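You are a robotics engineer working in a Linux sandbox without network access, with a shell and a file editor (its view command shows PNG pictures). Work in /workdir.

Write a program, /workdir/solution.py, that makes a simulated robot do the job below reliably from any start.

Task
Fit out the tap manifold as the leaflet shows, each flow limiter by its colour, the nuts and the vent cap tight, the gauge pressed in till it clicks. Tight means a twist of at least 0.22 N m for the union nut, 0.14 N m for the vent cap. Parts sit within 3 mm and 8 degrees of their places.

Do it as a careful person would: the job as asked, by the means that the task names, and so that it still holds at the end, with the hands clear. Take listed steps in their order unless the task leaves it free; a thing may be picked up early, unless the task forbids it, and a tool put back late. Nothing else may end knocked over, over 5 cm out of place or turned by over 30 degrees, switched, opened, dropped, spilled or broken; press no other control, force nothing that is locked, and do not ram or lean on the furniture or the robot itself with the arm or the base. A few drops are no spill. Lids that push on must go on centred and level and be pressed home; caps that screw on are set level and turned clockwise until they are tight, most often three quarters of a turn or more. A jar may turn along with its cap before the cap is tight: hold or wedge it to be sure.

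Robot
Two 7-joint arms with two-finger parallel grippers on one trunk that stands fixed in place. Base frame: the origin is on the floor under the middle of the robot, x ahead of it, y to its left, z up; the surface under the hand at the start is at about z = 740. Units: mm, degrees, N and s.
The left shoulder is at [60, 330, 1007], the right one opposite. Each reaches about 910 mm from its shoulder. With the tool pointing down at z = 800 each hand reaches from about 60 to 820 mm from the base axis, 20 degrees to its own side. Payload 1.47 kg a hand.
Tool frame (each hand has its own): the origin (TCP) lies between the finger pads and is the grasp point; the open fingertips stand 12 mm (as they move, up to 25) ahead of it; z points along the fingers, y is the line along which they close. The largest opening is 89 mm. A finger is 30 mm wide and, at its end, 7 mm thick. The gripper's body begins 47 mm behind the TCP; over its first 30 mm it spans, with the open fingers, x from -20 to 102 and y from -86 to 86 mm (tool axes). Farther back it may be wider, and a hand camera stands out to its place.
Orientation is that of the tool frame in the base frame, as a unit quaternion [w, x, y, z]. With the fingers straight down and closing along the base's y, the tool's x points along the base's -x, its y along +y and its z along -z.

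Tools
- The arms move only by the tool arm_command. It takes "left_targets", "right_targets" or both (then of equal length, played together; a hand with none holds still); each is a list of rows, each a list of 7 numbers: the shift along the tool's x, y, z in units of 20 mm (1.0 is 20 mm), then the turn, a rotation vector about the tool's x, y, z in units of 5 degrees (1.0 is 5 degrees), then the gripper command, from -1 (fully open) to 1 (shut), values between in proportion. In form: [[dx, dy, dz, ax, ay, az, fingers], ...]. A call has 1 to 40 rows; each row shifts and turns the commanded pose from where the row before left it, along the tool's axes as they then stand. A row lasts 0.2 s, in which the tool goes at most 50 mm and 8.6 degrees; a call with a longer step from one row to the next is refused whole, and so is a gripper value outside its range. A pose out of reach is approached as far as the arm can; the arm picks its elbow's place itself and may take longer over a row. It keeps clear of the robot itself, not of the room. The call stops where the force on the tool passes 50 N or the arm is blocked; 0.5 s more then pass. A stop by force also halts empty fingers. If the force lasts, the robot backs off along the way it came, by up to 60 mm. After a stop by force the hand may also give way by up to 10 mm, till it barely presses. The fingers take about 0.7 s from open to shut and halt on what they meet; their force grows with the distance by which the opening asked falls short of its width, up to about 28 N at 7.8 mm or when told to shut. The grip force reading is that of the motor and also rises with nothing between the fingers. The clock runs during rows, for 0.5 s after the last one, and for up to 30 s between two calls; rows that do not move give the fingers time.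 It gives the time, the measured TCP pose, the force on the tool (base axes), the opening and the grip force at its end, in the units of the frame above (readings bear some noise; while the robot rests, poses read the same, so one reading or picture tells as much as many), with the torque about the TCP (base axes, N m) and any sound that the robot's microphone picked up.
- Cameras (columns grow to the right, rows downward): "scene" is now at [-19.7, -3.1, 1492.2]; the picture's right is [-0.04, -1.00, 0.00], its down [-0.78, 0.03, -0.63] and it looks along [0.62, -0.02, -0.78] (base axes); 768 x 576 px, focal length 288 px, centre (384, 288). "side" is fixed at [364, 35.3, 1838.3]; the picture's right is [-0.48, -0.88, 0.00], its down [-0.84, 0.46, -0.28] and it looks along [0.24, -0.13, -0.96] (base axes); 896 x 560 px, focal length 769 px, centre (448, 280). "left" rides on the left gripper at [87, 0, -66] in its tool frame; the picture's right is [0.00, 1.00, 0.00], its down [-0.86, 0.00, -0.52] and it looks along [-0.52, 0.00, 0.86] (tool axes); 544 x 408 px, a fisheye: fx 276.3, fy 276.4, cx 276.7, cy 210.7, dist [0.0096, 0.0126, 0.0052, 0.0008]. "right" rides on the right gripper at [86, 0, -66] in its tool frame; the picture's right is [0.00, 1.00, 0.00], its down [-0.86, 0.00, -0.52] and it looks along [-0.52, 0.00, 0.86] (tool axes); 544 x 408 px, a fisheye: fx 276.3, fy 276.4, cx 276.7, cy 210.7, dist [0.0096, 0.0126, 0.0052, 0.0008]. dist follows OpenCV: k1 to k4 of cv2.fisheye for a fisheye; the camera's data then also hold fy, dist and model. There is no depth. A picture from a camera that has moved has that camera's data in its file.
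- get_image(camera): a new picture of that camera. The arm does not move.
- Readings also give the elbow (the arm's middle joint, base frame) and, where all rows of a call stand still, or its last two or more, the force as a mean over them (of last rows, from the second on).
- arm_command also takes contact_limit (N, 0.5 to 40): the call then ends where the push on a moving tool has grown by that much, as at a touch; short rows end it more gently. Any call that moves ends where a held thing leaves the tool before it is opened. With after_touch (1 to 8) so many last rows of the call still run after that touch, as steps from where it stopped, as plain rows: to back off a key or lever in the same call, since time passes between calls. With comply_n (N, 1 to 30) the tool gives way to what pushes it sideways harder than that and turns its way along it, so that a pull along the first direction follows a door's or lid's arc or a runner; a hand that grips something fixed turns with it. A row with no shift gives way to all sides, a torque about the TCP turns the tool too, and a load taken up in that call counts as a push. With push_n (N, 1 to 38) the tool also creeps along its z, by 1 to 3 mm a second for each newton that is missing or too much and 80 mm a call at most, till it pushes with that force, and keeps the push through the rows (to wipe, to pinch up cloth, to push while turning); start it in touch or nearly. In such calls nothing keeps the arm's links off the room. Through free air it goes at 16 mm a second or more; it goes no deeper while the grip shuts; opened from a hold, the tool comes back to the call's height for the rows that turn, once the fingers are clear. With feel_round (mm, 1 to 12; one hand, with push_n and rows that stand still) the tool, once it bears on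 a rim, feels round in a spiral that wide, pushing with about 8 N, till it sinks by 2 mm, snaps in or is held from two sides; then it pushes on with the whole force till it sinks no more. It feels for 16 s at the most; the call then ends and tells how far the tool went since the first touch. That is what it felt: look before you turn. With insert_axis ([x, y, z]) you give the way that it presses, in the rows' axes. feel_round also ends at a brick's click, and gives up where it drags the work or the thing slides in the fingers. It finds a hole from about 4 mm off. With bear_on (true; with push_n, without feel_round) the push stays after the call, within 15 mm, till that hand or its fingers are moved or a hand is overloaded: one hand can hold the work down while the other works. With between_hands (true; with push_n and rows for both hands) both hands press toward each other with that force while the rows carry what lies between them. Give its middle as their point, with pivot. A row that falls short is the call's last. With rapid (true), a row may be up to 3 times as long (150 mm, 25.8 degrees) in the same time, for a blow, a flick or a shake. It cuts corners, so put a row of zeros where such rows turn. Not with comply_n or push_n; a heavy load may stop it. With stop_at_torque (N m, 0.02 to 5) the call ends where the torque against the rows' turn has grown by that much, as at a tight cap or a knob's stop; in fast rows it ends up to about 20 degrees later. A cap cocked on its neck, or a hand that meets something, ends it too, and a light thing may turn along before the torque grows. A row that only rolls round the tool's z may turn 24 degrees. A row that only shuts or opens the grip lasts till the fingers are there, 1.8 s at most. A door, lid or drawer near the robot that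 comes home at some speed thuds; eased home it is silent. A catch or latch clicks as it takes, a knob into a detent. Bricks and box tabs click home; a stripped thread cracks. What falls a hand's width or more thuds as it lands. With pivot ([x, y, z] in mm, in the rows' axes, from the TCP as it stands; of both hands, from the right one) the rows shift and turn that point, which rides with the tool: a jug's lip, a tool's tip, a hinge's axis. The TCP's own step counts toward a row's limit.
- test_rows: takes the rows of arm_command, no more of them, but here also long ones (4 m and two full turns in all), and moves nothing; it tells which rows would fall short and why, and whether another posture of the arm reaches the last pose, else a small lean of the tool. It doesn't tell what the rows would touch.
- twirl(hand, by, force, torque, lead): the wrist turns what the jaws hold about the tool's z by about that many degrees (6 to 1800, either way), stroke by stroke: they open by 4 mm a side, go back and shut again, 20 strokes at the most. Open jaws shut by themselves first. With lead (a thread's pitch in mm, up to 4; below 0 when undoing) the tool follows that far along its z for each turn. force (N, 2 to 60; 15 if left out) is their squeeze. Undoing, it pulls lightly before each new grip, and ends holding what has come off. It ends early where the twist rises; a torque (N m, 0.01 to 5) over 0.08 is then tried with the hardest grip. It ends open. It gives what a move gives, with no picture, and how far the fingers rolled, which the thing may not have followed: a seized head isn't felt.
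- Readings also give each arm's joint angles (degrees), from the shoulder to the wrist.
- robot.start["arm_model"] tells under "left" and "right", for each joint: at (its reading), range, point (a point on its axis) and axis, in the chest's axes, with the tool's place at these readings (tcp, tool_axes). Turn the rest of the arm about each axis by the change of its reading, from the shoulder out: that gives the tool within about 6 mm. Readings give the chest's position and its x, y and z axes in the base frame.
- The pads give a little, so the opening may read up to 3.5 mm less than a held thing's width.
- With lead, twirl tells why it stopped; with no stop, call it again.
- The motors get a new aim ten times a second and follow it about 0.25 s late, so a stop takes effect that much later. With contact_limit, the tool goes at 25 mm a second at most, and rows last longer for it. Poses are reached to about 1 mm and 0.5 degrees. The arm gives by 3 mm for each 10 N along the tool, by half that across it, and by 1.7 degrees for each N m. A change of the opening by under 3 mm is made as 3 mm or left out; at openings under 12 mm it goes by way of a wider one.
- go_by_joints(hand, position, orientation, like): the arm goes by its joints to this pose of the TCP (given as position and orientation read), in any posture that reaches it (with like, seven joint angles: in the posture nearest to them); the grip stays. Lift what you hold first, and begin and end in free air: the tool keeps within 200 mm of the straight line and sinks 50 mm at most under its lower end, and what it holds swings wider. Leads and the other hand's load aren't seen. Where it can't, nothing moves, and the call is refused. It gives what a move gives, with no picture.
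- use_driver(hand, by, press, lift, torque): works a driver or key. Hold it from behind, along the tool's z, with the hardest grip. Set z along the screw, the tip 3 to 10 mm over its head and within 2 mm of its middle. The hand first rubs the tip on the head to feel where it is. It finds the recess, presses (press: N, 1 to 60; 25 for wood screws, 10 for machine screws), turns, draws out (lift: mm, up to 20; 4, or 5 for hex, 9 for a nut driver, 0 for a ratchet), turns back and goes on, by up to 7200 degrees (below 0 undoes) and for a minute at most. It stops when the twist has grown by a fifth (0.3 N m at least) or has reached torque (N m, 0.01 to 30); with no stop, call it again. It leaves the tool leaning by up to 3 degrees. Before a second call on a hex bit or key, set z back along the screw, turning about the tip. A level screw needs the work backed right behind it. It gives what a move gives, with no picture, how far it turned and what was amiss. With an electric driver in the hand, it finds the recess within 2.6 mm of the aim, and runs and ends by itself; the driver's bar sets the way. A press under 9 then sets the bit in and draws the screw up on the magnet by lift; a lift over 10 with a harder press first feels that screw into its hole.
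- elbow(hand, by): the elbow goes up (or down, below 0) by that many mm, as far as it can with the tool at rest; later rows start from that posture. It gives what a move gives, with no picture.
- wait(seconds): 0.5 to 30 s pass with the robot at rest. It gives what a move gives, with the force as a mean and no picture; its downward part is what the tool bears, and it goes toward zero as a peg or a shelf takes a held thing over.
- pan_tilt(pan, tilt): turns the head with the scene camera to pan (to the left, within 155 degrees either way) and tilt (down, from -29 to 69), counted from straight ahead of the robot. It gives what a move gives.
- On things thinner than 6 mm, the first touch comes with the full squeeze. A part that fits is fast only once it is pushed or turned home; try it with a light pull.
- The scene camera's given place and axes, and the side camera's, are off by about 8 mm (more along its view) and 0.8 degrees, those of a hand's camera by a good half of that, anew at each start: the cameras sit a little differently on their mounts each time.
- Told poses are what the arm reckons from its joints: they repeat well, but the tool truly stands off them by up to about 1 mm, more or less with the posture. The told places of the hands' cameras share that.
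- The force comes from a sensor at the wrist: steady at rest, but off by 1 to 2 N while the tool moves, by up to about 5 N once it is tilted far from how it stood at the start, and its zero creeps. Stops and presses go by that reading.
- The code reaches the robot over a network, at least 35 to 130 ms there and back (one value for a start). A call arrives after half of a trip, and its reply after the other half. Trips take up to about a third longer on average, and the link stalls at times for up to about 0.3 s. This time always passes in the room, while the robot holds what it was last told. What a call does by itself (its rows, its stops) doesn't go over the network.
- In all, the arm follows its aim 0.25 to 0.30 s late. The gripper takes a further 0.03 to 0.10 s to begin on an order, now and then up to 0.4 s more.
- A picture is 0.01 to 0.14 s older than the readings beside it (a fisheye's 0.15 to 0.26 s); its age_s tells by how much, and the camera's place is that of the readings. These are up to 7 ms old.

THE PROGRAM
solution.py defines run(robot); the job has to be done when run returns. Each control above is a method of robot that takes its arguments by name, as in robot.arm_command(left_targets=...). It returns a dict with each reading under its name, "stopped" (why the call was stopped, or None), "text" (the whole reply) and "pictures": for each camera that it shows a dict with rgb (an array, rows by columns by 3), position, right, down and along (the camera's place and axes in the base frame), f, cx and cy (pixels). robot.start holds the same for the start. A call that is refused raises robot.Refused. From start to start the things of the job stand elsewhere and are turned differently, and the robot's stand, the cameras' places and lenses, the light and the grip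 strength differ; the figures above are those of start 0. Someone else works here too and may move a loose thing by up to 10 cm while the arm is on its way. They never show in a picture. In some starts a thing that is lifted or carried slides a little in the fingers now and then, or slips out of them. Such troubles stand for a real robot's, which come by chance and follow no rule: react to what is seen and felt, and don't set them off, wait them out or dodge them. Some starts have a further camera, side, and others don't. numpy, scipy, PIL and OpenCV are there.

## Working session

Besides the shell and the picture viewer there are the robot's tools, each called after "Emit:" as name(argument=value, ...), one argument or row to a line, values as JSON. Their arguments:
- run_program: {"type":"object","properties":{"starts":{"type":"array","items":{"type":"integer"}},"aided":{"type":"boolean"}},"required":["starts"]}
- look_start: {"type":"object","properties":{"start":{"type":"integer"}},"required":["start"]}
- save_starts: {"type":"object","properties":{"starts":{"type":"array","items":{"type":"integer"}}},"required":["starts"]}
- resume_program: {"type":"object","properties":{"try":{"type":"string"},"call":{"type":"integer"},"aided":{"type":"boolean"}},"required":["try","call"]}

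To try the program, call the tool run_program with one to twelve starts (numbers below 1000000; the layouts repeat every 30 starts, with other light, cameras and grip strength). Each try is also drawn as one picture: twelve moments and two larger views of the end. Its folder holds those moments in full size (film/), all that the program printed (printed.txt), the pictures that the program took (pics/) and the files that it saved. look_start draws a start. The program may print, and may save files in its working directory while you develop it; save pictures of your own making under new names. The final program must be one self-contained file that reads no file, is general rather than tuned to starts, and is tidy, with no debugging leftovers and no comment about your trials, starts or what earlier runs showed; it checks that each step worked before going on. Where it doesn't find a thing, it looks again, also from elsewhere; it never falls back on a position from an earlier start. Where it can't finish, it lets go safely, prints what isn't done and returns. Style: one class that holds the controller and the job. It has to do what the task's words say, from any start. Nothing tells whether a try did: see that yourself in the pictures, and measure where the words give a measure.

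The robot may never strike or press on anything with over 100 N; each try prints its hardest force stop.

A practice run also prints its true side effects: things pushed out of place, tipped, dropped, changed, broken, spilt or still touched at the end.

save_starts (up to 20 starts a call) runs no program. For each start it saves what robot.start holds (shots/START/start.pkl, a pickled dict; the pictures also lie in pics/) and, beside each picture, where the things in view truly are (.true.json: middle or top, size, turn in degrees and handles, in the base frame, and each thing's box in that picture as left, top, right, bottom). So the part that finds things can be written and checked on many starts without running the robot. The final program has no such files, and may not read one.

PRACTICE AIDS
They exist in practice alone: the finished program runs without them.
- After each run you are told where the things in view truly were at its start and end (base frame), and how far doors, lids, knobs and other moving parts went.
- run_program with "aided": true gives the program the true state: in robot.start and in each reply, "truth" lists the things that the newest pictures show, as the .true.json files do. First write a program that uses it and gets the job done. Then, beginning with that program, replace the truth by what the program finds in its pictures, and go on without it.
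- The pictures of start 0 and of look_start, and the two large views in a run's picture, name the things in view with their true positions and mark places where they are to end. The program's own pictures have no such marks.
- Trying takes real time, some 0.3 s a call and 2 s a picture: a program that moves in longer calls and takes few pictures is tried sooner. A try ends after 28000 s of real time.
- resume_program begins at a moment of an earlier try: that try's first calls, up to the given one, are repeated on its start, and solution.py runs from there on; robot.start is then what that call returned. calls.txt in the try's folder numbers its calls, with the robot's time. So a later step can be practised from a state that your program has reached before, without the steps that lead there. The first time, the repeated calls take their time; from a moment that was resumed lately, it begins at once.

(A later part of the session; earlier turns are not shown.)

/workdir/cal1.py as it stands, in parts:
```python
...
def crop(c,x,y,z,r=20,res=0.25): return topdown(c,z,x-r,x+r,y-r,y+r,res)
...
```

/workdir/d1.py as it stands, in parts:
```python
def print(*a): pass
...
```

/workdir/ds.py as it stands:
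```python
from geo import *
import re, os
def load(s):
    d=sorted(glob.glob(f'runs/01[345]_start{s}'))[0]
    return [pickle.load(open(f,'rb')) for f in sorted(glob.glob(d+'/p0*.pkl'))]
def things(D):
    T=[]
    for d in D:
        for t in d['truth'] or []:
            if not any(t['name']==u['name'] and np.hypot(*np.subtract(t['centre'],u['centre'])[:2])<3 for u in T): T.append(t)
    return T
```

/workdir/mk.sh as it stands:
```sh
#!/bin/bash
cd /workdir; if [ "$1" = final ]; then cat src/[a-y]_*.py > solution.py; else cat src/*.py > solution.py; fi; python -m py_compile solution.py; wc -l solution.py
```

```bash
cd /workdir; cat src/h_handling.py src/i_fastening.py src/j_job.py src/z_dev.py
```

```text
    # ---------------------------------------------------------------- handling a part

    def match_top(self, view, kind, foot, slack):
        """Fits the circles on an upright part's top; gives the score and the foot."""
        spec = KINDS[kind]
        top = spec.body[-1][1] * UP
        score, centre = self.match_circles(view, foot + top, spec.marks, slack,
                                           self.hue(view, 'red') if kind == 'cap' else None)
        return score, centre - top

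    def confirm(self, part, plan):
        """Looks closely at a part and notes where it stands; tells whether it is there."""
        for height in (135, 170):
            view = self.look_at(plan.hand, part.foot + KINDS[part.kind].body[-1][1] * UP, plan.yaw, min(plan.tilt, 27), height)
            outline = view and self.match_part(view, part.kind, part.foot, slack=12)
            if outline and outline[0] > 0.35:
                score, foot = self.match_top(view, part.kind, outline[1], 3)
                if score > 0.35:
                    part.foot = foot
                    return True
        return False

    def holding(self):
        held = self.held
        return abs(self.reading[held.hand + '_opening'] - KINDS[held.kind].width) < 2.5

    def held_foot(self):
        position, attitude = self.pose(self.held.hand)
        return position + attitude @ self.held.foot

    def seen_in_hand(self, view):
        """The score of the held part's top in a view, and how far it seems off its place, in tool axes."""
        score, foot = self.match_top(view, self.held.kind, self.held_foot(), 5)
        return score, (foot - self.held_foot()) @ self.pose(self.held.hand)[1]

    def pick(self, part, plan):
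        hand, spec = plan.hand, KINDS[part.kind]
        self.use(hand)
        self.fingers(hand, spec.width + 12)
        if not self.confirm(part, plan):
            raise Setback(f'the {part.kind} is not where it was')
        position, attitude = self.grasp_pose(part.kind, part.foot, plan.yaw, plan.tilt)
        self.travel(hand, position + (spec.body[-1][1] - spec.grasp[0] + 12) * UP, attitude)
        if not self.move(hand, position, step=8, contact_limit=5):
            raise Setback(f'the fingers met something at the {part.kind}')
        self.fingers(hand, 0)
        view = self.see(hand)
        position, attitude = self.pose(hand)
        self.held = SimpleNamespace(hand=hand, kind=part.kind, foot=(part.foot - position) @ attitude * [1, 0, 1],
                                    axes=attitude.T, tilt=plan.tilt, yaw=plan.yaw)
        self.parts.remove(part)
        score, self.held.seen = self.seen_in_hand(view)
        if not self.holding() or np.linalg.norm(self.held.seen) > 2.5:
            self.release()
            raise Setback(f'the {part.kind} was not gripped well')

    def release(self):
        """Opens the fingers and lifts them clear of the part."""
        hand, spec = self.held.hand, KINDS[self.held.kind]
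        self.held = None
        self.fingers(hand, spec.width + 10)
        self.rise(hand, spec.body[-1][1] - spec.grasp[0] + 10, step=15)

    def carry_pose(self, foot, yaw):
        attitude = self.attitude(yaw, self.held.tilt)
        return foot - attitude @ self.held.foot, attitude

    def lead(self, foot, step=1.2, limit=3.0):
        """Leads the held part's foot gently to a place; tells whether it got there without bearing on anything."""
        hand = self.held.hand
        before = self.force(hand)
        arrived = self.move(hand, foot - self.aim[hand][1] @ self.held.foot, step=step, contact_limit=limit)
        return arrived and (self.force(hand) - before)[2] < 2

    def set_down(self, spot, yaw):
        """Stands the held part on the table."""
        kind = self.held.kind
        self.travel(self.held.hand, *self.carry_pose(spot + 15 * UP, yaw))
        self.lead(spot - 4 * UP, step=1.5)
        self.release()
        self.parts.append(SimpleNamespace(kind=kind, foot=spot, score=1.0))

    def relay(self, part):
        """Moves a part to where both hands reach it."""
        spot = self.free_spot(part.foot)
        plan = self.plan_carry(part, spot)
        if plan is None:
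            raise Setback(f'the {part.kind} is out of reach')
        self.pick(part, plan)
        self.set_down(spot, plan.goal_yaw)

    def aim_at(self, socket, yaw):
        """Looks at the socket past the held part; gives the point to lead the part to, at the socket's top."""
        hand, fit = self.held.hand, FITS[self.held.kind]
        top = self.own_sockets[hand][socket]
        marks, height = fit.guide or (None, 0)
        view = self.look_at(hand, top + height * UP, yaw, self.held.tilt)
        if view is None:
            raise Setback('the socket cannot be looked at')
        score, seen = self.seen_in_hand(view)
        if not self.holding() or np.linalg.norm(seen - self.held.seen) > 0.8:
            raise Setback(f'the {self.held.kind} has slid in the fingers')
        if marks is None:
            return top
        score, centre = self.match_circles(view, top + height * UP, marks, 3.5)
        if score < 0.35:
            raise Setback(f'the place for the {self.held.kind} does not look right')
        return centre - height * UP

    def enter(self, target, yaw):
        """Leads the held part into or onto its place, trying round the target where it bears on a rim."""
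        hand, fit = self.held.hand, FITS[self.held.kind]
        self.travel(hand, *self.carry_pose(target + (fit.entry + 14) * UP, yaw))
        for offset in np.vstack([np.zeros((2, 3)), self.circle(0.9, 6), self.circle(1.8, 8)]):
            self.move(hand, self.carry_pose(target + offset + (fit.entry + 3) * UP, yaw)[0], step=8)
            if not self.holding():
                break
            if self.lead(target + offset + fit.led * UP):
                return target + offset
        raise Setback(f'the {self.held.kind} did not go in')

    # ---------------------------------------------------------------- fastening

    def plan_strokes(self, kind, socket, hands):
        """The hand, tilt, first yaw and length of the strokes that screw a part on at the socket."""
        cloud, foot = self.obstacles(but=socket), self.seat(kind, socket)
        best = SimpleNamespace(cost=np.inf)
        for hand, tilt in itertools.product(hands, (5, 15, 25, 35)):
            yaws = self.bearing(hand, foot) + np.arange(72, -73, -18)
            costs = [self.awkwardness(hand, cloud, *self.grasp_pose(kind, foot, yaw, tilt), KINDS[kind].width + 10)
                     for yaw in yaws]
            for span in (6, 4, 2):
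                for first in range(len(yaws) - span):
                    cost = max(costs[first:first + span + 1]) + 12 / span + tilt / 20 + abs(first + span / 2 - 4) / 4
                    if cost < best.cost:
                        best = SimpleNamespace(cost=cost, hand=hand, tilt=tilt, yaw=yaws[first], stroke=18 * span)
        if best.cost == np.inf:
            raise Setback(f'no hand can turn the {kind}')
        return best

    def twist(self, hand, centre):
        """The torque on the tool about the vertical through the centre."""
        lever = (self.pose(hand)[0] - centre) / 1000
        return self.reading[hand + '_wrist_torque'][2] + np.cross(lever, self.force(hand))[2]

    def screw_on(self, socket, yaw):
        """Starts the held nut or cap on its thread and turns it till it is tight."""
        hand, kind = self.held.hand, self.held.kind
        foot = self.own_sockets[hand][socket] + (FITS[kind].rest + 3 * THREAD_PITCH) * UP
        self.lead(foot + 3 * UP, limit=4)
        self.lead(foot - 1.0 * UP, limit=6)
        self.swing(hand, foot, -30, rise=-0.3)
        self.release()
        plan = self.plan_strokes(kind, socket, SIDES)
        hand, foot = plan.hand, np.append(self.own_sockets[plan.hand][socket][:2], foot[2])
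        self.use(hand)
        self.fingers(hand, KINDS[kind].width + 10)
        position, attitude = self.grasp_pose(kind, foot, plan.yaw, plan.tilt)
        self.travel(hand, position + 50 * UP, attitude)
        self.move(hand, position, step=10, contact_limit=6)
        turned, need = 30, TIGHT[kind]
        while turned < 1800:
            sunk = min(turned, 1080) / 360 * THREAD_PITCH
            self.move(hand, position - sunk * UP, attitude)
            self.fingers(hand, 0)
            free = self.swing(hand, foot, -plan.stroke, rise=-0.4 - plan.stroke / 360 * THREAD_PITCH, step=6,
                              stop_at_torque=need)
            turned += plan.stroke
            twists = []
            if not free:
                for _ in range(12):
                    self.swing(hand, foot, -3)
                    twists.append(self.twist(hand, foot))
                    if twists[-1] > 1.8 * need:
                        break
            self.fingers(hand, KINDS[kind].width + 10)
            if twists and max(twists) - self.twist(hand, foot) > 1.4 * need:
                break
        self.rise(hand, 50, step=15)

    def press_home(self, target):
        """Presses the held gauge down till it clicks."""
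        hand = self.held.hand
        before, self.sounds = self.force(hand), ''
        while 'snap' not in self.sounds and 'click' not in self.sounds:
            if (self.force(hand) - before)[2] > 36 or self.held_foot()[2] < target[2] - 25:
                raise Setback('the gauge did not click')
            self.rise(hand, -1.5)
        self.release()

    # ---------------------------------------------------------------- the job

    def verify(self, hand, kind, socket, yaw, tilt):
        """Looks whether the part sits at its socket."""
        foot = self.own_sockets[hand][socket] + FITS[kind].rest * UP
        view = self.look_at(hand, foot + KINDS[kind].body[-1][1] * UP, yaw, min(tilt, 27))
        score, seen = self.match_top(view, kind, foot, 4)
        return score > 0.35 and self.apart(seen, foot) < 2.5

    def install(self, part, socket):
        kind = part.kind
        plan = self.plan_carry(part, self.sockets[socket] + FITS[kind].led * UP, socket)
        if plan is None or plan.cost > 12:
            return self.relay(part)
        self.pick(part, plan)
        target = self.enter(self.aim_at(socket, plan.goal_yaw), plan.goal_yaw)
        if kind in TIGHT:
            self.screw_on(socket, plan.goal_yaw)
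        elif kind == 'gauge':
            self.press_home(target)
        else:
            self.release()
        self.fitted[socket].append(kind)
        self.use(plan.hand)
        self.verify(plan.hand, kind, socket, plan.goal_yaw, plan.tilt)

    def next_pair(self, wanted):
        """A part and its socket: paired from left to right, the farthest part first."""
        pairs = []
        for kind in set(wanted.values()):
            sockets = sorted((socket for socket in wanted if wanted[socket] == kind), key=lambda i: self.sockets[i, 1])
            pairs += zip(sorted((part for part in self.parts if part.kind == kind), key=lambda part: part.foot[1]), sockets)
        if not pairs:
            raise Setback(f'no loose {" or ".join(set(wanted.values()))} was found')
        return max(pairs, key=lambda pair: pair[0].foot[0])

    def do_step(self, wanted):
        setbacks = 0
        while True:
            wanted = {socket: kind for socket, kind in wanted.items() if kind not in self.fitted[socket]}
            if not wanted:
                return
            try:
                self.install(*self.next_pair(wanted))
            except Setback as setback:
                print('Setback:', setback)
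                setbacks += 1
                if setbacks > 3:
                    raise
                if self.held is not None:
                    spot = self.free_spot(self.held_foot())
                    if self.holding():
                        self.set_down(spot, self.bearing(self.held.hand, spot))
                    self.held = None
                self.take_stock(self.overview())

    def run(self):
        try:
            for hand in SIDES:
                self.unwind(hand)
            self.parked = set(SIDES)
            self.get_bearings()
            taps = range(1, 5)
            for wanted in (dict.fromkeys(taps, 'strainer'), dict(zip(taps, self.read_leaflet())),
                           dict.fromkeys(taps, 'tail'), dict.fromkeys(taps, 'nut'), {0: 'gauge'}, {5: 'cap'}):
                self.do_step(wanted)
        except Setback as setback:
            print('Not done:', setback)
        for hand in SIDES:
            self.park(hand)


def run(robot):
    Job(robot).run()


import pickle, functools, traceback
np.set_printoptions(suppress=True, precision=2, linewidth=250)
LOG = open('log.txt', 'w', buffering=1)
class Count: calls = 0; pics = 0; depth = 0
def fmt(v):
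    if isinstance(v, np.ndarray): return 'R' if v.shape == (3, 3) else str(v.round(1)).replace('\n', '') if v.size < 20 else 'A'
    if isinstance(v, (float, np.floating)): return '%.2f' % v
    if isinstance(v, SimpleNamespace): return 'v%d' % v.n if hasattr(v, 'lens') else '{' + ' '.join(k + '=' + fmt(x) for k, x in vars(v).items()) + '}'
    if isinstance(v, (list, tuple)): return '(' + ' '.join(map(fmt, v)) + ')' if len(v) < 8 else 'L%d' % len(v)
    return str(v)
def log(*a): LOG.write('#%d ' % Count.calls + '  ' * Count.depth + ' '.join(map(fmt, a)) + '\n')
def state(j, h):
    r = j.reading
    return 'e%s F%s T%s op%s %s%s' % ((j.pose(h)[0] - j.aim[h][0]).round(1), r[h + '_contact_force'], r[h + '_wrist_torque'], r[h + '_opening'], (r['stopped'] or '')[:90], [l for l in r['text'].splitlines() if l.startswith('heard')] or '')
def wrap(name, mode):
    f = getattr(Job, name)
    @functools.wraps(f)
    def g(self, *a, **k):
        if mode == 'in': log(name, *a); Count.depth += 1
        try: out = f(self, *a, **k)
        except Setback as e:
            if mode == 'in': log('SETBACK', name, e)
            raise
        finally:
            if mode == 'in': Count.depth -= 1
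        if mode == 'out': log(name, *a, '->', out)
        if mode == 'arm':
            h = a[0] if isinstance(a[0], str) else self.held.hand
            if name != 'move' or not out or np.linalg.norm(self.force(h)) > 2.5: log(name, *a, '->', out, self.pose(h)[0], state(self, h))
        return out
    setattr(Job, name, g)
for n in 'install pick relay set_down aim_at enter screw_on press_home release overview unwind read_leaflet erect rescue'.split():
    if hasattr(Job, n): wrap(n, 'in')
for n in 'plan_carry plan_strokes match_top seen_in_hand verify confirm find_manifold find_leaflet leaflet_tints free_spot'.split(): wrap(n, 'out')
for n in 'lead swing move fingers'.split(): wrap(n, 'arm')
_see = Job.see
def see(self, hand):
    v = _see(self, hand); v.n = Count.pics
    pickle.dump({'pic': v.lens, 'last': {k: x for k, x in self.reading.items() if k not in ('pictures', 'truth')}, 'hand': hand, 'mount': self.mounts[hand], 'truth': self.robot.truth, 'held': self.held}, open('v%03d.pkl' % v.n, 'wb'))
    Count.pics += 1
    return v
Job.see = see
_mc = Job.match_circles
def mc(self, view, centre, marks, *a, **k):
    out = _mc(self, view, centre, marks, *a, **k)
    if self.held is not None and marks != KINDS[self.held.kind].marks: log('circles', view, centre, '->', out[0], out[1] - centre)
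    return out
Job.match_circles = mc
_cal = Job.calibrate
def cal(self, hand, views):
    _cal(self, hand, views); log('calibrate', hand, str(self.mounts[hand]), self.own_sockets[hand][[0, 5]])
Job.calibrate = cal
_ts = Job.take_stock
def ts(self, views):
    _ts(self, views); log('stock', len(self.scenery), ' '.join('%s%s%.2f' % (p.kind[:3], p.foot[:2].round(1), p.score) for p in self.parts))
    pickle.dump({k: v for k, v in vars(self).items() if k not in ('robot', 'reading')}, open('state%04d.pkl' % Count.calls, 'wb'))
Job.take_stock = ts
class Proxy:
    def __init__(s, r): s.r = r; s.start = r.start; s.Refused = r.Refused; s.truth = None
    def __getattr__(s, n):
        f = getattr(s.r, n)
        def g(**k):
            Count.calls += 1; out = f(**k)
            if 'truth' in out: s.truth = out['truth']
            return out
        return g
def run(robot):
    pickle.dump(dict(robot.start), open('start.pkl', 'wb'))
    try: Job(Proxy(robot)).run()
    except Exception:
        log(traceback.format_exc()); raise
```

```bash
cd /workdir; ./mk.sh
```

```text
1123 solution.py
```

Emit:
run_program(
  starts=[0],
  aided=true,
)

```text
start 0: the program crashed; ended at 160 s after 125 calls; force stops 0; side effects: none; picture: runs/016_start0/film.png
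truly, at the start (base frame, mm): mesh strainer middle [586.0, -69.0, 750.0], turned 119.0 degrees; green flow limiter middle [485.0, -173.0, 748.0], turned 85.0 degrees; hose tail middle [754.0, 160.0, 760.0], turned -25.0 degrees; mesh strainer middle [594.0, -207.0, 750.0], turned 133.0 degrees; orange flow limiter middle [432.0, -389.0, 748.0], turned 29.0 degrees; hose tail middle [432.0, 67.0, 760.0], turned 142.0 degrees; mesh strainer middle [767.0, 5.0, 750.0], turned -124.0 degrees; blue flow limiter middle [384.0, -225.0, 748.0], turned -61.0 degrees; hose tail middle [581.0, 284.0, 760.0], turned 44.0 degrees; mesh strainer middle [592.0, 29.0, 750.0], turned -68.0 degrees; green flow limiter middle [500.0, -375.0, 748.0], turned -174.0 degrees; hose tail middle [495.0, 56.0, 760.0], turned -52.0 degrees; union nut middle [586.0, -118.0, 752.0], turned -61.0 degrees; union nut middle [578.0, -252.0, 752.0], turned 178.0 degrees; union nut middle [585.0, -338.0, 752.0], turned 165.0 degrees; union nut middle [691.0, -440.0, 752.0], turned -161.0 degrees
truly, at the end (base frame, mm): mesh strainer middle [586.0, -69.0, 750.0], turned 119.0 degrees; green flow limiter middle [485.0, -173.0, 748.0], turned 85.0 degrees; hose tail middle [754.0, 160.0, 760.0], turned -25.0 degrees; mesh strainer middle [594.0, -207.0, 750.0], turned 133.0 degrees; orange flow limiter middle [432.0, -389.0, 748.0], turned 29.0 degrees; hose tail middle [432.0, 67.0, 760.0], turned 142.0 degrees; mesh strainer middle [762.0, -64.0, 750.0], turned -119.0 degrees; blue flow limiter middle [384.0, -225.0, 748.0], turned -61.0 degrees; hose tail middle [581.0, 284.0, 760.0], turned 44.0 degrees; mesh strainer middle [592.0, 29.0, 750.0], turned -68.0 degrees; green flow limiter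 middle [500.0, -375.0, 748.0], turned -174.0 degrees; hose tail middle [495.0, 56.0, 760.0], turned -52.0 degrees; union nut middle [586.0, -118.0, 752.0], turned -61.0 degrees; union nut middle [578.0, -252.0, 752.0], turned 178.0 degrees; union nut middle [585.0, -338.0, 752.0], turned 165.0 degrees; union nut middle [691.0, -440.0, 752.0], turned -161.0 degrees
Traceback (most recent call last):
  File "solution.py", line 1121, in run
    try: Job(Proxy(robot)).run()
         ~~~~~~~~~~~~~~~~~~~~~^^
  File "solution.py", line 1042, in run
    self.do_step(wanted)
    ~~~~~~~~~~~~^^^^^^^^
  File "solution.py", line 1020, in do_step
    self.install(*self.next_pair(wanted))
    ~~~~~~~~~~~~^^^^^^^^^^^^^^^^^^^^^^^^^
  File "solution.py", line 1072, in g
    try: out = f(self, *a, **k)
               ~^^^^^^^^^^^^^^^
  File "solution.py", line 991, in install
    self.pick(part, plan)
    ~~~~~~~~~^^^^^^^^^^^^
  File "solution.py", line 1072, in g
    try: out = f(self, *a, **k)
               ~^^^^^^^^^^^^^^^
  File "solution.py", line 837, in pick
    self.parts.remove(part)
    ~~~~~~~~~~~~~~~~~^^^^^^
ValueError: The truth value of an array with more than one element is ambiguous. Use a.any() or a.all()
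```

```bash
cd /workdir; cat runs/016_start0/log.txt | cut -c1-330
```

```text
#0 unwind left
#1 unwind right
#2 overview
#3   fingers left 20 -> None [399.6 470.  999.7] e[ 0.1 -0.1 -0.5] F[0.2, 0.1, 0.2] T[-0.01, 0.02, 0.0] op19.6 
#34   fingers right 20 -> None [ 400.1 -469.7  999.9] e[-0.1  0.1 -0.1] F[-0.1, 0.0, 0.0] T[0.0, 0.0, 0.0] op19.6 
#62 find_manifold L18 -> [[ 684.    75.   806.5] [ 684.     9.   815. ] [ 684.   -57.   815. ] [ 684.  -123.   815. ] [ 684.  -189.   815. ] [ 684.  -255.   804. ]]
#62 find_leaflet L18 -> [817.  -53.    7.5]
#82 calibrate right [-0.14  1.86  3.69  0.53  0.14 -0.48  0.17] [[ 684.7   74.2  806.5] [ 685.1 -255.8  804. ]]
#84 unwind right
#105 calibrate left [-2.03 -1.95 -1.23  0.13  0.5  -0.19  0.08] [[ 685.4   74.3  806.5] [ 685.6 -255.7  804. ]]
#105 find_leaflet L28 -> [817. -50.   6.]
#105 stock 7024 str[ 593.3 -207.3]0.84 str[590.9  28.6]0.84 str[766.1   4.4]0.81 str[584.7 -70.5]0.77 tai[754.  159.3]0.81 tai[431.   66.8]0.79 tai[493.5  56. ]0.75 tai[580.1 283.9]0.68 nut[ 689.7 -440.4]0.84 nut[ 577.  -252.1]0.83 nut[ 584.7 -118.5]0.80 nut[ 583.7 -338.1]0.78 gau[829.1 247.3]0.74 cap[ 789.6 -328.9]0.78 gre[ 484
#105 read_leaflet
#107   unwind left
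#112   leaflet_tints v28 -> [[ 0.2 -0.2 -0.3] [-0.4  0.4 -0.7] [-0.3 -0.4  0.3] [ 0.3 -0.3 -0.3]]
#114 install {kind=strainer foot=[766.1   4.4 740. ] score=0.81} 2
#114   plan_carry {kind=strainer foot=[766.1   4.4 740. ] score=0.81} [685.2 -57.7 810. ] 2 -> {cost=0.44 hand=left tilt=25 yaw=-24.76 goal_yaw=-31.82}
#114   pick {kind=strainer foot=[766.1   4.4 740. ] score=0.81} {cost=0.44 hand=left tilt=25 yaw=-24.76 goal_yaw=-31.82}
#115     fingers left 28 -> None [ 399.6  470.3 1000. ] e[-1.   0.9  0. ] F[0.2, 0.0, 0.2] T[0.0, 0.03, 0.0] op27.5 
#119     match_top v29 strainer [766.1   4.5 740. ] 3 -> (0.93 [765.8   4.4 740. ])
#119     confirm {kind=strainer foot=[765.8   4.4 740. ] score=0.81} {cost=0.44 hand=left tilt=25 yaw=-24.76 goal_yaw=-31.82} -> True
#123     fingers left 0 -> None [763.2   7.  774.6] e[-0.5  1.7 -1.9] F[0.0, 0.1, 0.5] T[0.01, 0.0, -0.02] op0.0 
#125 Traceback (most recent call last):
  File "solution.py", line 1121, in run
    try: Job(Proxy(robot)).run()
         ~~~~~~~~~~~~~~~~~~~~~^^
  File "solution.py", line 1042, in run
    self.do_step(wanted)
    ~~~~~~~~~~~~^^^^^^^^
  File "solution.py", line 1020, in do_step
    self.install(*self.next_pair(wanted))
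    ~~~~~~~~~~~~^^^^^^^^^^^^^^^^^^^^^^^^^
  File "solution.py", line 1072, in g
    try: out = f(self, *a, **k)
               ~^^^^^^^^^^^^^^^
  File "solution.py", line 991, in install
    self.pick(part, plan)
    ~~~~~~~~~^^^^^^^^^^^^
  File "solution.py", line 1072, in g
    try: out = f(self, *a, **k)
               ~^^^^^^^^^^^^^^^
  File "solution.py", line 837, in pick
    self.parts.remove(part)
    ~~~~~~~~~~~~~~~~~^^^^^^
ValueError: The truth value of an array with more than one element is ambiguous. Use a.any() or a.all()
```

```bash
cd /workdir; python - <<'E'
import re
p='src/h_handling.py'; s=open(p).read()
s=s.replace("        self.parts.remove(part)\n","        self.parts = [other for other in self.parts if other is not part]\n")
open(p,'w').write(s)
E
./mk.sh
```

```text
1123 solution.py
```

Emit:
run_program(
  starts=[0],
  aided=true,
)

```text
start 0: the program ran to its end; ended at 914 s after 764 calls; force stops 0; side effects: none; picture: runs/017_start0/film.png
truly, at the start (base frame, mm): mesh strainer middle [586.0, -69.0, 750.0], turned 119.0 degrees; green flow limiter middle [485.0, -173.0, 748.0], turned 85.0 degrees; hose tail middle [754.0, 160.0, 760.0], turned -25.0 degrees; mesh strainer middle [594.0, -207.0, 750.0], turned 133.0 degrees; orange flow limiter middle [432.0, -389.0, 748.0], turned 29.0 degrees; hose tail middle [432.0, 67.0, 760.0], turned 142.0 degrees; mesh strainer middle [767.0, 5.0, 750.0], turned -124.0 degrees; blue flow limiter middle [384.0, -225.0, 748.0], turned -61.0 degrees; hose tail middle [581.0, 284.0, 760.0], turned 44.0 degrees; mesh strainer middle [592.0, 29.0, 750.0], turned -68.0 degrees; green flow limiter middle [500.0, -375.0, 748.0], turned -174.0 degrees; hose tail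 middle [495.0, 56.0, 760.0], turned -52.0 degrees; union nut middle [586.0, -118.0, 752.0], turned -61.0 degrees; union nut middle [578.0, -252.0, 752.0], turned 178.0 degrees; union nut middle [585.0, -338.0, 752.0], turned 165.0 degrees; union nut middle [691.0, -440.0, 752.0], turned -161.0 degrees
truly, at the end (base frame, mm): mesh strainer middle [686.0, -123.0, 801.0], turned 90.0 degrees; green flow limiter middle [686.0, 9.0, 819.0], turned 108.0 degrees; hose tail middle [686.0, -57.0, 838.0], turned -43.0 degrees; mesh strainer middle [686.0, -189.0, 801.0], turned 119.0 degrees; orange flow limiter middle [686.0, -57.0, 819.0], turned 71.0 degrees; hose tail middle [432.0, 67.0, 760.0], turned 142.0 degrees; mesh strainer middle [686.0, -56.0, 801.0], turned -132.0 degrees; blue flow limiter middle [686.0, -123.0, 819.0], turned -60.0 degrees; hose tail middle [552.0, -19.0, 760.0], turned 15.0 degrees; mesh strainer middle [686.0, 9.0, 801.0], turned -52.0 degrees; green flow limiter middle [686.0, -189.0, 819.0], turned -155.0 degrees; hose tail middle [495.0, 56.0, 760.0], turned -52.0 degrees; union nut middle [586.0, -118.0, 752.0], turned -61.0 degrees; union nut middle [578.0, -252.0, 752.0], turned 178.0 degrees; union nut middle [585.0, -338.0, 752.0], turned 165.0 degrees; union nut middle [691.0, -440.0, 752.0], turned -161.0 degrees
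Setback: the strainer was not gripped well
Setback: the strainer has slid in the fingers
Setback: the green has slid in the fingers
Setback: the orange has slid in the fingers
Setback: the tail has slid in the fingers
Not done: the left hand did not get through
```

```bash
cd /workdir; wc runs/017_start0/log.txt; sed -n 14,150p runs/017_start0/log.txt | cut -c1-230
```

```text
  351  6329 37596 runs/017_start0/log.txt
#107   unwind left
#112   leaflet_tints v28 -> [[ 0.2 -0.2 -0.3] [-0.4  0.4 -0.7] [-0.3 -0.3  0.3] [ 0.2 -0.2 -0.3]]
#114 install {kind=strainer foot=[766.    4.1 740. ] score=0.82} 2
#114   plan_carry {kind=strainer foot=[766.    4.1 740. ] score=0.82} [684.9 -57.8 810. ] 2 -> {cost=0.44 hand=left tilt=25 yaw=-24.79 goal_yaw=-31.83}
#114   pick {kind=strainer foot=[766.    4.1 740. ] score=0.82} {cost=0.44 hand=left tilt=25 yaw=-24.79 goal_yaw=-31.83}
#115     fingers left 28 -> None [400.  470.5 999.7] e[-0.2 -0.1  0.1] F[0.0, 0.2, 0.4] T[-0.02, -0.01, -0.02] op27.5 
#119     match_top v29 strainer [766.    4.1 740. ] 3 -> (0.93 [765.8   4.1 740. ])
#119     confirm {kind=strainer foot=[765.8   4.1 740. ] score=0.82} {cost=0.44 hand=left tilt=25 yaw=-24.79 goal_yaw=-31.83} -> True
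#123     fingers left 0 -> None [763.6   5.2 774.8] e[-0.1  0.1 -1.7] F[0.0, 0.0, 0.5] T[0.02, 0.01, 0.0] op15.6 
#125     match_top v30 strainer [765.9   4.3 740. ] 5 -> (0.32 [765.2   1.2 740. ])
#125     seen_in_hand v30 -> (0.32 [0.6 3.1 0.2])
#125     release
#126       fingers left 26 -> None [763.6   5.2 774.9] e[-0.1  0.1 -1.6] F[0.1, 0.1, 0.5] T[0.01, 0.03, -0.01] op26.0 
#127     SETBACK pick the strainer was not gripped well
#127   SETBACK install the strainer was not gripped well
#127 overview
#128   fingers left 20 -> None [763.6   5.1 798. ] e[-0.1  0.  -1. ] F[0.0, 0.1, 0.1] T[0.01, -0.01, -0.02] op20.0 
#158   fingers right 20 -> None [ 400.2 -469.8  999.8] e[ 0.2  0.2 -0.2] F[0.3, 0.3, -0.1] T[-0.04, 0.06, -0.01] op19.6 
#186 stock 6841 str[766.    3.3]0.82 str[590.5  28.6]0.81 str[584.9 -70.8]0.78 str[ 593.2 -208.3]0.72 tai[430.9  67. ]0.85 tai[753.9 158.4]0.79 tai[493.9  56.1]0.79 tai[580.2 285.6]0.66 nut[ 688.9 -440.2]0.84 nut[ 582.8 -338.4]0.8
#186 install {kind=strainer foot=[766.    3.3 740. ] score=0.82} 2
#186   plan_carry {kind=strainer foot=[766.    3.3 740. ] score=0.82} [684.9 -57.8 810. ] 2 -> {cost=0.44 hand=left tilt=25 yaw=-24.84 goal_yaw=-31.83}
#186   pick {kind=strainer foot=[766.    3.3 740. ] score=0.82} {cost=0.44 hand=left tilt=25 yaw=-24.84 goal_yaw=-31.83}
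#189     fingers left 28 -> None [ 400.1  468.9 1000. ] e[ 0.1 -1.1  0. ] F[-0.1, 0.2, 0.3] T[-0.01, -0.03, -0.01] op27.9 
#193     match_top v49 strainer [765.7   4.3 740. ] 3 -> (0.93 [765.9   3.9 740. ])
#193     confirm {kind=strainer foot=[765.9   3.9 740. ] score=0.82} {cost=0.44 hand=left tilt=25 yaw=-24.84 goal_yaw=-31.83} -> True
#197     fingers left 0 -> None [763.7   5.7 774.4] e[-0.1  0.8 -2.1] F[0.1, 0.4, 0.6] T[-0.02, 0.01, -0.03] op15.6 
#199     match_top v50 strainer [766.3   4.8 740. ] 5 -> (0.31 [767.8   4.3 740. ])
#199     seen_in_hand v50 -> (0.31 [ 1.4 -0.2  0.7])
#199   aim_at 2 -31.83
#204     match_top v51 strainer [644.9 -31.8 816.7] 5 -> (0.29 [647.  -31.5 816.7])
#204     seen_in_hand v51 -> (0.29 [ 1.5 -1.4  0.7])
#204     SETBACK aim_at the strainer has slid in the fingers
#204   SETBACK install the strainer has slid in the fingers
#204 free_spot [644.9 -31.8 816.7] -> [490. -40. 740.]
#204 set_down [490. -40. 740.] -40.72
#207   move left [487.8 -38.1 770.4] -> False [488.8 -37.4 774.6] e[0. 0. 0.] F[0.1, 0.1, 0.7] T[0.0, 0.01, -0.02] op15.6 stopped in row 11 (left hand): the force on the tool changed by as much as was asked; the 
#207   lead [490. -40. 736.] -> False [488.8 -37.4 774.6] e[0. 0. 0.] F[0.1, 0.1, 0.7] T[0.0, 0.01, -0.02] op15.6 stopped in row 11 (left hand): the force on the tool changed by as much as was asked; the 
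#207   release
#208     fingers left 26 -> None [488.8 -37.4 774.5] e[ 0.   0.  -0.1] F[0.1, 0.1, 0.4] T[0.03, 0.01, -0.02] op26.0 
#209 overview
#212   fingers left 20 -> None [ 402.3  468.6 1001. ] e[ 2.3 -1.4  1. ] F[0.2, 0.2, 0.1] T[0.0, 0.01, -0.01] op20.0 
#242   fingers right 20 -> None [ 400.6 -469.7 1000.1] e[0.6 0.3 0.1] F[0.3, 0.6, 0.1] T[-0.08, 0.06, -0.02] op19.6 
#270 stock 6927 str[490.3 -40.1]0.81 str[590.6  28. ]0.80 str[ 593.  -208.3]0.77 str[584.5 -70.5]0.73 tai[753.9 159.1]0.80 tai[430.8  66.9]0.77 tai[493.6  55.4]0.76 tai[579.8 284.1]0.72 nut[ 689.6 -440. ]0.84 nut[ 576.5 -252.5]0.8
#270 install {kind=strainer foot=[ 593.  -208.3  740. ] score=0.77} 4
#270   plan_carry {kind=strainer foot=[ 593.  -208.3  740. ] score=0.77} [ 685.  -189.8  810. ] 4 -> {cost=0.26 hand=right tilt=15 yaw=36.84 goal_yaw=12.63}
#270   pick {kind=strainer foot=[ 593.  -208.3  740. ] score=0.77} {cost=0.26 hand=right tilt=15 yaw=36.84 goal_yaw=12.63}
#271     fingers right 28 -> None [705.  -99.6 920.3] e[0.  0.4 0.3] F[0.4, 0.4, 0.1] T[-0.05, 0.07, -0.01] op27.5 
#275     match_top v70 strainer [ 592.7 -207.9  740. ] 3 -> (0.95 [ 592.5 -207.9  740. ])
#275     confirm {kind=strainer foot=[ 592.5 -207.9  740. ] score=0.77} {cost=0.26 hand=right tilt=15 yaw=36.84 goal_yaw=12.63} -> True
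#279     fingers right 0 -> None [ 592.2 -209.   776. ] e[ 0.7 -0.3  0.5] F[0.4, 0.1, -0.1] T[-0.01, 0.06, 0.01] op16.1 
#281     match_top v71 strainer [ 593.  -208.5  740. ] 5 -> (0.69 [ 594.  -207.8  740. ])
#281     seen_in_hand v71 -> (0.69 [1.2 0.  0.3])
#281   aim_at 4 12.63
#285     match_top v72 strainer [ 619.6 -204.7  827.7] 5 -> (0.22 [ 621.2 -204.5  827.7])
#285     seen_in_hand v72 -> (0.22 [1.6 0.1 0.4])
#285     circles v72 [ 684.8 -189.9  815. ] -> 0.98 [0.1 0.  0. ]
#285   enter [ 684.8 -189.9  815. ] 12.63
#289     move right [ 683.9 -190.1  846. ] -> False [ 683.8 -189.8  851.4] e[0. 0. 0.] F[-0.1, 0.6, 0.0] T[0.0, 0.07, 0.0] op16.1 stopped in row 6 (right hand): the force on the tool changed by as much as was asked; the 
#289     lead [ 684.8 -189.9  810. ] -> False [ 683.8 -189.8  851.4] e[0. 0. 0.] F[-0.1, 0.6, 0.0] T[0.0, 0.07, 0.0] op16.1 stopped in row 6 (right hand): the force on the tool changed by as much as was asked; the 
#291     move right [ 684.  -190.2  846. ] -> False [ 683.8 -190.4  851.9] e[0. 0. 0.] F[0.1, 0.7, 0.0] T[0.0, 0.09, 0.0] op16.1 stopped in row 6 (right hand): the force on the tool changed by as much as was asked; the 
#291     lead [ 684.8 -189.9  810. ] -> False [ 683.8 -190.4  851.9] e[0. 0. 0.] F[0.1, 0.7, 0.0] T[0.0, 0.09, 0.0] op16.1 stopped in row 6 (right hand): the force on the tool changed by as much as was asked; the 
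#293     move right [ 684.9 -190.2  846. ] -> False [ 684.7 -190.2  852.7] e[0. 0. 0.] F[-0.1, 0.4, 0.1] T[-0.04, 0.06, -0.01] op16.1 stopped in row 4 (right hand): the force on the tool changed by as much as was asked; the 
#293     lead [ 685.7 -189.9  810. ] -> False [ 684.7 -190.2  852.7] e[0. 0. 0.] F[-0.1, 0.4, 0.1] T[-0.04, 0.06, -0.01] op16.1 stopped in row 4 (right hand): the force on the tool changed by as much as was asked; the 
#295     move right [ 684.4 -189.4  846. ] -> False [ 684.4 -189.9  852.4] e[0. 0. 0.] F[0.0, 0.2, 0.1] T[-0.02, 0.07, 0.0] op16.1 stopped in row 5 (right hand): the force on the tool changed by as much as was asked; the 
#295     lead [ 685.3 -189.1  810. ] -> False [ 684.4 -189.9  852.4] e[0. 0. 0.] F[0.0, 0.2, 0.1] T[-0.02, 0.07, 0.0] op16.1 stopped in row 5 (right hand): the force on the tool changed by as much as was asked; the 
#297     move right [ 683.5 -189.4  846. ] -> False [ 683.7 -189.1  851.6] e[0. 0. 0.] F[0.2, -0.1, -0.2] T[-0.01, 0.07, 0.0] op16.1 stopped in row 4 (right hand): the force on the tool changed by as much as was asked; the 
#297     lead [ 684.4 -189.1  810. ] -> False [ 683.7 -189.1  851.6] e[0. 0. 0.] F[0.2, -0.1, -0.2] T[-0.01, 0.07, 0.0] op16.1 stopped in row 4 (right hand): the force on the tool changed by as much as was asked; the 
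#299     lead [ 683.9 -189.9  810. ] -> True [ 683.  -189.9  846.3] e[-0.1  0.3  0.3] F[0.4, 0.5, -0.2] T[-0.05, 0.05, -0.01] op16.1 
#299   release
#300     fingers right 26 -> None [ 683.  -189.9  846.4] e[-0.1  0.3  0.4] F[0.2, 0.2, -0.2] T[-0.03, 0.04, 0.0] op26.0 
#305   match_top v73 strainer [ 684.8 -189.9  791. ] 4 -> (0.74 [ 684.3 -189.9  791. ])
#305   verify right strainer 4 12.63 15 -> True
#305 install {kind=strainer foot=[590.6  28.  740. ] score=0.80} 1
#305   plan_carry {kind=strainer foot=[590.6  28.  740. ] score=0.80} [684.9   8.2 810. ] 1 -> {cost=0.00 hand=left tilt=15 yaw=-29.66 goal_yaw=-27.26}
#305   pick {kind=strainer foot=[590.6  28.  740. ] score=0.80} {cost=0.00 hand=left tilt=15 yaw=-29.66 goal_yaw=-27.26}
#308     fingers left 28 -> None [ 401.2  469.  1000.3] e[ 1.2 -1.   0.3] F[0.3, 0.0, 0.3] T[0.02, 0.04, 0.0] op27.9 
#312     match_top v74 strainer [590.9  28.5 740. ] 3 -> (0.96 [590.9  28.3 740. ])
#312     confirm {kind=strainer foot=[590.9  28.3 740. ] score=0.80} {cost=0.00 hand=left tilt=15 yaw=-29.66 goal_yaw=-27.26} -> True
#316     fingers left 0 -> None [588.5  26.8 776.1] e[-1.2 -2.2  0.6] F[0.4, 0.1, 1.1] T[0.03, -0.01, -0.02] op15.2 
#318     match_top v75 strainer [589.6  26.1 740. ] 5 -> (0.55 [590.2  24.7 740. ])
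#318     seen_in_hand v75 -> (0.55 [1.2 0.9 0.3])
#318   aim_at 1 -27.26
#322     match_top v76 strainer [625.4  36.8 828.4] 5 -> (0.42 [626.5  35.4 828.4])
#322     seen_in_hand v76 -> (0.42 [1.6 0.8 0.4])
#322     circles v76 [685.2   8.4 815. ] -> 0.97 [ 0.1 -0.2  0. ]
#322   enter [685.3   8.2 815. ] -27.26
#326     move left [684.    8.9 846.1] -> False [682.7   6.7 853.7] e[0. 0. 0.] F[0.3, 0.3, 1.0] T[-0.02, 0.04, -0.03] op15.2 stopped in row 5 (left hand): the force on the tool changed by as much as was asked; the c
#326     lead [685.3   8.2 810. ] -> False [682.7   6.7 853.7] e[0. 0. 0.] F[0.3, 0.3, 1.0] T[-0.02, 0.04, -0.03] op15.2 stopped in row 5 (left hand): the force on the tool changed by as much as was asked; the c
#328     move left [684.    8.9 846.1] -> False [683.8   9.  851.5] e[0. 0. 0.] F[0.4, 0.0, 0.2] T[0.03, 0.05, -0.02] op15.2 stopped in row 6 (left hand): the force on the tool changed by as much as was asked; the c
#328     lead [685.3   8.2 810. ] -> False [683.8   9.  851.5] e[0. 0. 0.] F[0.4, 0.0, 0.2] T[0.03, 0.05, -0.02] op15.2 stopped in row 6 (left hand): the force on the tool changed by as much as was asked; the c
#330     move left [684.9   8.9 846.1] -> False [684.6   9.2 851.9] e[0. 0. 0.] F[0.1, 0.3, 0.3] T[0.02, 0.05, -0.02] op15.2 stopped in row 4 (left hand): the force on the tool changed by as much as was asked; the c
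#330     lead [686.2   8.2 810. ] -> False [684.6   9.2 851.9] e[0. 0. 0.] F[0.1, 0.3, 0.3] T[0.02, 0.05, -0.02] op15.2 stopped in row 4 (left hand): the force on the tool changed by as much as was asked; the c
#332     move left [684.5   9.6 846.1] -> False [684.6   9.2 852.1] e[0. 0. 0.] F[0.1, 0.3, 0.4] T[0.01, 0.04, -0.02] op15.2 stopped in row 4 (left hand): the force on the tool changed by as much as was asked; the c
#332     lead [685.7   9.  810. ] -> False [684.6   9.2 852.1] e[0. 0. 0.] F[0.1, 0.3, 0.4] T[0.01, 0.04, -0.02] op15.2 stopped in row 4 (left hand): the force on the tool changed by as much as was asked; the c
#334     lead [684.8   9.  810. ] -> True [683.1   9.5 845.8] e[-0.5 -0.1 -0.3] F[0.7, 0.4, 0.3] T[-0.02, 0.04, -0.03] op15.2 
#334   release
#335     fingers left 26 -> None [683.1   9.5 845.8] e[-0.5 -0.1 -0.3] F[0.5, 0.3, 0.3] T[-0.02, 0.06, -0.03] op25.5 
#340   match_top v77 strainer [685.2   8.4 791. ] 4 -> (0.71 [684.8   8.  791. ])
#340   verify left strainer 1 -27.26 15 -> True
#340 install {kind=strainer foot=[584.5 -70.5 740. ] score=0.73} 3
#340   plan_carry {kind=strainer foot=[584.5 -70.5 740. ] score=0.73} [ 685.  -123.8  810. ] 3 -> {cost=0.56 hand=right tilt=15 yaw=62.31 goal_yaw=18.24}
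#340   pick {kind=strainer foot=[584.5 -70.5 740. ] score=0.73} {cost=0.56 hand=right tilt=15 yaw=62.31 goal_yaw=18.24}
#343     fingers right 28 -> None [ 399.4 -469.  1000.6] e[-0.6  1.   0.6] F[0.4, 0.3, -0.2] T[-0.04, 0.07, -0.02] op28.8 
#347     match_top v78 strainer [584.1 -70.2 740. ] 3 -> (0.96 [583.9 -70.2 740. ])
#347     confirm {kind=strainer foot=[583.9 -70.2 740. ] score=0.73} {cost=0.56 hand=right tilt=15 yaw=62.31 goal_yaw=18.24} -> True
#351     fingers right 0 -> None [584.2 -72.3 775.5] e[ 0.9 -1.  -0. ] F[0.6, 0.2, 0.2] T[0.0, 0.1, 0.02] op16.1 
#353     match_top v79 strainer [585.2 -70.8 740. ] 5 -> (0.74 [585.2 -69.8 740. ])
#353     seen_in_hand v79 -> (0.74 [ 0.9 -0.5  0.2])
#353   aim_at 3 18.24
#357     match_top v80 strainer [ 622.8 -145.4  828.5] 5 -> (0.28 [ 623.5 -145.4  828.5])
#357     seen_in_hand v80 -> (0.28 [0.7 0.2 0.2])
#357     circles v80 [ 684.7 -123.9  815. ] -> 0.97 [ 0.2 -0.3  0. ]
#357   enter [ 684.9 -124.2  815. ] 18.24
#360     move right [ 683.1 -124.8  845.5] -> False [ 683.3 -124.5  851.4] e[0. 0. 0.] F[0.1, 0.7, 0.1] T[-0.04, 0.11, -0.01] op15.6 stopped in row 5 (right hand): the force on the tool changed by as much as was asked; the 
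#360     lead [ 684.9 -124.2  810. ] -> False [ 683.3 -124.5  851.4] e[0. 0. 0.] F[0.1, 0.7, 0.1] T[-0.04, 0.11, -0.01] op15.6 stopped in row 5 (right hand): the force on the tool changed by as much as was asked; the 
#362     move right [ 683.  -124.7  845.5] -> False [ 683.  -124.9  851.5] e[0. 0. 0.] F[-0.3, 2.0, 0.5] T[-0.04, 0.05, -0.02] op15.6 stopped in row 5 (right hand): the force on the tool changed by as much as was asked; the 
#362     lead [ 684.9 -124.2  810. ] -> False [ 683.  -124.9  851.5] e[0. 0. 0.] F[-0.3, 2.0, 0.5] T[-0.04, 0.05, -0.02] op15.6 stopped in row 5 (right hand): the force on the tool changed by as much as was asked; the 
#364     move right [ 683.9 -124.8  845.5] -> False [ 684.1 -124.7  852. ] e[0. 0. 0.] F[0.0, 0.7, 0.3] T[-0.04, 0.1, -0.01] op15.6 stopped in row 5 (right hand): the force on the tool changed by as much as was asked; the 
#364     lead [ 685.8 -124.2  810. ] -> False [ 684.1 -124.7  852. ] e[0. 0. 0.] F[0.0, 0.7, 0.3] T[-0.04, 0.1, -0.01] op15.6 stopped in row 5 (right hand): the force on the tool changed by as much as was asked; the 
#366     move right [ 683.4 -123.9  845.5] -> False [ 683.1 -124.1  850.6] e[0. 0. 0.] F[0.0, 0.6, -0.2] T[-0.07, 0.06, -0.02] op15.6 stopped in row 6 (right hand): the force on the tool changed by as much as was asked; the 
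#366     lead [ 685.3 -123.5  810. ] -> False [ 683.1 -124.1  850.6] e[0. 0. 0.] F[0.0, 0.6, -0.2] T[-0.07, 0.06, -0.02] op15.6 stopped in row 6 (right hand): the force on the tool changed by as much as was asked; the 
#368     move right [ 682.5 -123.9  845.5] -> False [ 683.  -124.2  850.5] e[0. 0. 0.] F[0.1, 0.6, -0.2] T[-0.05, 0.09, -0.01] op15.6 stopped in row 6 (right hand): the force on the tool changed by as much as was asked; the 
#368     lead [ 684.4 -123.5  810. ] -> False [ 683.  -124.2  850.5] e[0. 0. 0.] F[0.1, 0.6, -0.2] T[-0.05, 0.09, -0.01] op15.6 stopped in row 6 (right hand): the force on the tool changed by as much as was asked; the 
#370     move right [ 682.2 -124.7  845.5] -> True [ 682.3 -124.4  846.3] e[0.1 0.3 0.8] F[1.4, 2.8, 1.0] T[0.0, 0.04, -0.01] op15.6 
#370     lead [ 684.  -124.2  810. ] -> True [ 682.3 -124.4  846.3] e[0.1 0.3 0.8] F[1.4, 2.8, 1.0] T[0.0, 0.04, -0.01] op15.6 
#370   release
#371     fingers right 26 -> None [ 682.1 -125.8  845.6] e[-0.1 -1.1  0.1] F[0.5, 0.5, 0.1] T[-0.08, 0.09, -0.02] op25.5 
#376   match_top v81 strainer [ 684.7 -123.9  791. ] 4 -> (0.67 [ 683.6 -123.7  791. ])
#376   verify right strainer 3 18.24 15 -> True
#376 install {kind=strainer foot=[490.3 -40.1 740. ] score=0.81} 2
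#376   plan_carry {kind=strainer foot=[490.3 -40.1 740. ] score=0.81} [684.9 -57.8 810. ] 2 -> {cost=0.00 hand=left tilt=15 yaw=-40.71 goal_yaw=-31.83}
#376   pick {kind=strainer foot=[490.3 -40.1 740. ] score=0.81} {cost=0.00 hand=left tilt=15 yaw=-40.71 goal_yaw=-31.83}
#378     unwind right
#380     fingers left 28 -> None [ 400.7  470.9 1000.2] e[0.7 0.9 0.2] F[0.4, 0.3, 0.2] T[-0.02, 0.04, -0.01] op28.8 
#384     match_top v82 strainer [490.6 -39.  740. ] 3 -> (0.95 [490.6 -39.3 740. ])
#384     confirm {kind=strainer foot=[490.6 -39.3 740. ] score=0.81} {cost=0.00 hand=left tilt=15 yaw=-40.71 goal_yaw=-31.83} -> True
#388     fingers left 0 -> None [490.6 -37.2 774.5] e[ 1.   1.2 -1. ] F[0.5, 0.2, 0.5] T[-0.01, 0.06, -0.03] op15.6 
```

```bash
cd /workdir; cat > v.py <<'E'
import pickle,sys,cv2,numpy as np
from off import *
def load(run,n):
    return pickle.load(open(f'/workdir/runs/{run}/v{n:03d}.pkl','rb'))
def sheet(run,ns,out='tmp/s.png',crop=None,scale=2,cols=4,gamma=1):
    ims=[]
    for n in ns:
        im=load(run,n)['pic']['rgb']
        if crop: im=im[crop[1]:crop[3],crop[0]:crop[2]]
        im=(255*(im/255.)**gamma).astype(np.uint8)
        im=cv2.resize(im,None,fx=scale,fy=scale,interpolation=cv2.INTER_CUBIC)
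        cv2.putText(im,str(n),(5,20),0,0.7,(255,255,0),2); ims.append(im)
    while len(ims)%cols: ims.append(0*ims[0])
    cv2.imwrite(out,np.vstack([np.hstack(ims[i:i+cols]) for i in range(0,len(ims),cols)])[...,::-1])
E
cat off.py; python - <<'E'
from v import *
d=load('017_start0',72); print(d['truth'][:2] if isinstance(d['truth'],list) else d['truth']); print(d['held'])
sheet('017_start0',[29,30,50,51,71,72,75,76],crop=(207,190,347,330),scale=2.5,gamma=.7)
E
grep -n "slid\|SETBACK\|seen_in" runs/017_start0/log.txt | cut -c1-100 | tail -32
```

```text
from ds import *
import time
ns={}
exec(''.join(open(f).read() for f in sorted(glob.glob('src/[a-y]_*.py'))),ns)
globals().update({k:v for k,v in ns.items() if not k.startswith('__')})
class Off(Job):
    def __init__(s):
        s.mounts={'left':np.zeros(7),'right':np.zeros(7)}
    def pose(s,h):
        q=s.reading[h+'_orientation']
        return np.array(s.reading[h+'_position']),Rot.from_quat([*q[1:],q[0]]).as_matrix()
    def views(s,D):
        out=[]
        for d in D:
            s.reading=d['last']; h=min(('left','right'),key=lambda h:np.linalg.norm(np.subtract(d['last'][h+'_position'],d['pic']['position'])))
            out.append(s.make_view(h,d['pic']))
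        return out
def kind(t):
    n=t['name'].split()[0]; return {'mesh':'strainer','hose':'tail','union':'nut','vent':'cap','pressure':'gauge'}.get(n,n)
[{'name': 'mesh strainer', 'centre': [586.0, -69.0, 750.0], 'size': [16.0, 16.0, 20.0], 'yaw': 119.0, 'tilt': 0, 'foot_top_z': [740.0, 760.0]}, {'name': 'green flow limiter', 'centre': [485.0, -173.0, 748.0], 'size': [16.0, 16.0, 16.0], 'yaw': 85.0, 'tilt': 0, 'foot_top_z': [740.0, 756.0]}]
namespace(hand='right', kind='strainer', foot=array([-8.4275196 , -0.        , 35.00917839]), axes=array([[ 0.77075238,  0.5823959 ,  0.25837142],
       [ 0.60223985, -0.79830986,  0.00292058],
       [ 0.20796138,  0.15335052, -0.96604124]]), tilt=15, yaw=np.float64(36.838608255943626), seen=array([1.19419233, 0.01908939, 0.31944901]))
46:#204   SETBACK install the strainer has slid in the fingers
65:#281     seen_in_hand v71 -> (0.69 [1.2 0.  0.3])
68:#285     seen_in_hand v72 -> (0.22 [1.6 0.1 0.4])
94:#318     seen_in_hand v75 -> (0.55 [1.2 0.9 0.3])
97:#322     seen_in_hand v76 -> (0.42 [1.6 0.8 0.4])
121:#353     seen_in_hand v79 -> (0.74 [ 0.9 -0.5  0.2])
124:#357     seen_in_hand v80 -> (0.28 [0.7 0.2 0.2])
152:#390     seen_in_hand v83 -> (0.54 [1.4 0.5 0.4])
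155:#394     seen_in_hand v84 -> (0.41 [1.6 0.1 0.4])
173:#418     seen_in_hand v87 -> (0.51 [0.7 0.6 0.2])
176:#422     seen_in_hand v88 -> (0.53 [0.4 0.1 0.1])
195:#446     seen_in_hand v91 -> (0.52 [0.9 0.2 0.2])
198:#450     seen_in_hand v92 -> (0.53 [0.2 0.9 0. ])
199:#450     SETBACK aim_at the green has slid in the fingers
200:#450   SETBACK install the green has slid in the fingers
219:#528     seen_in_hand v112 -> (0.52 [0.2 0.6 0.1])
222:#532     seen_in_hand v113 -> (0.55 [0.6 0.3 0.1])
246:#563     seen_in_hand v116 -> (0.51 [0.6 0.5 0.2])
249:#567     seen_in_hand v117 -> (0.51 [-0.1 -0.1 -0. ])
250:#567     SETBACK aim_at the orange has slid in the fingers
251:#567   SETBACK install the orange has slid in the fingers
271:#648     seen_in_hand v137 -> (0.53 [0.8 0.8 0.2])
274:#652     seen_in_hand v138 -> (0.53 [0.5 0.8 0.1])
298:#683     seen_in_hand v141 -> (0.53 [0.7 0.2 0.2])
301:#687     seen_in_hand v142 -> (0.52 [ 0.5 -0.1  0.1])
317:#710     seen_in_hand v145 -> (0.79 [0.3 0.1 0.1])
320:#715     seen_in_hand v146 -> (0.83 [0.4 0.6 0.1])
336:#739     seen_in_hand v149 -> (0.70 [ 0.  -1.1  0. ])
339:#743     seen_in_hand v150 -> (0.65 [ 0.2 -0.1  0.1])
340:#743     SETBACK aim_at the tail has slid in the fingers
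341:#743   SETBACK install the tail has slid in the fingers
351:#762   SETBACK overview the left hand did not get through
```

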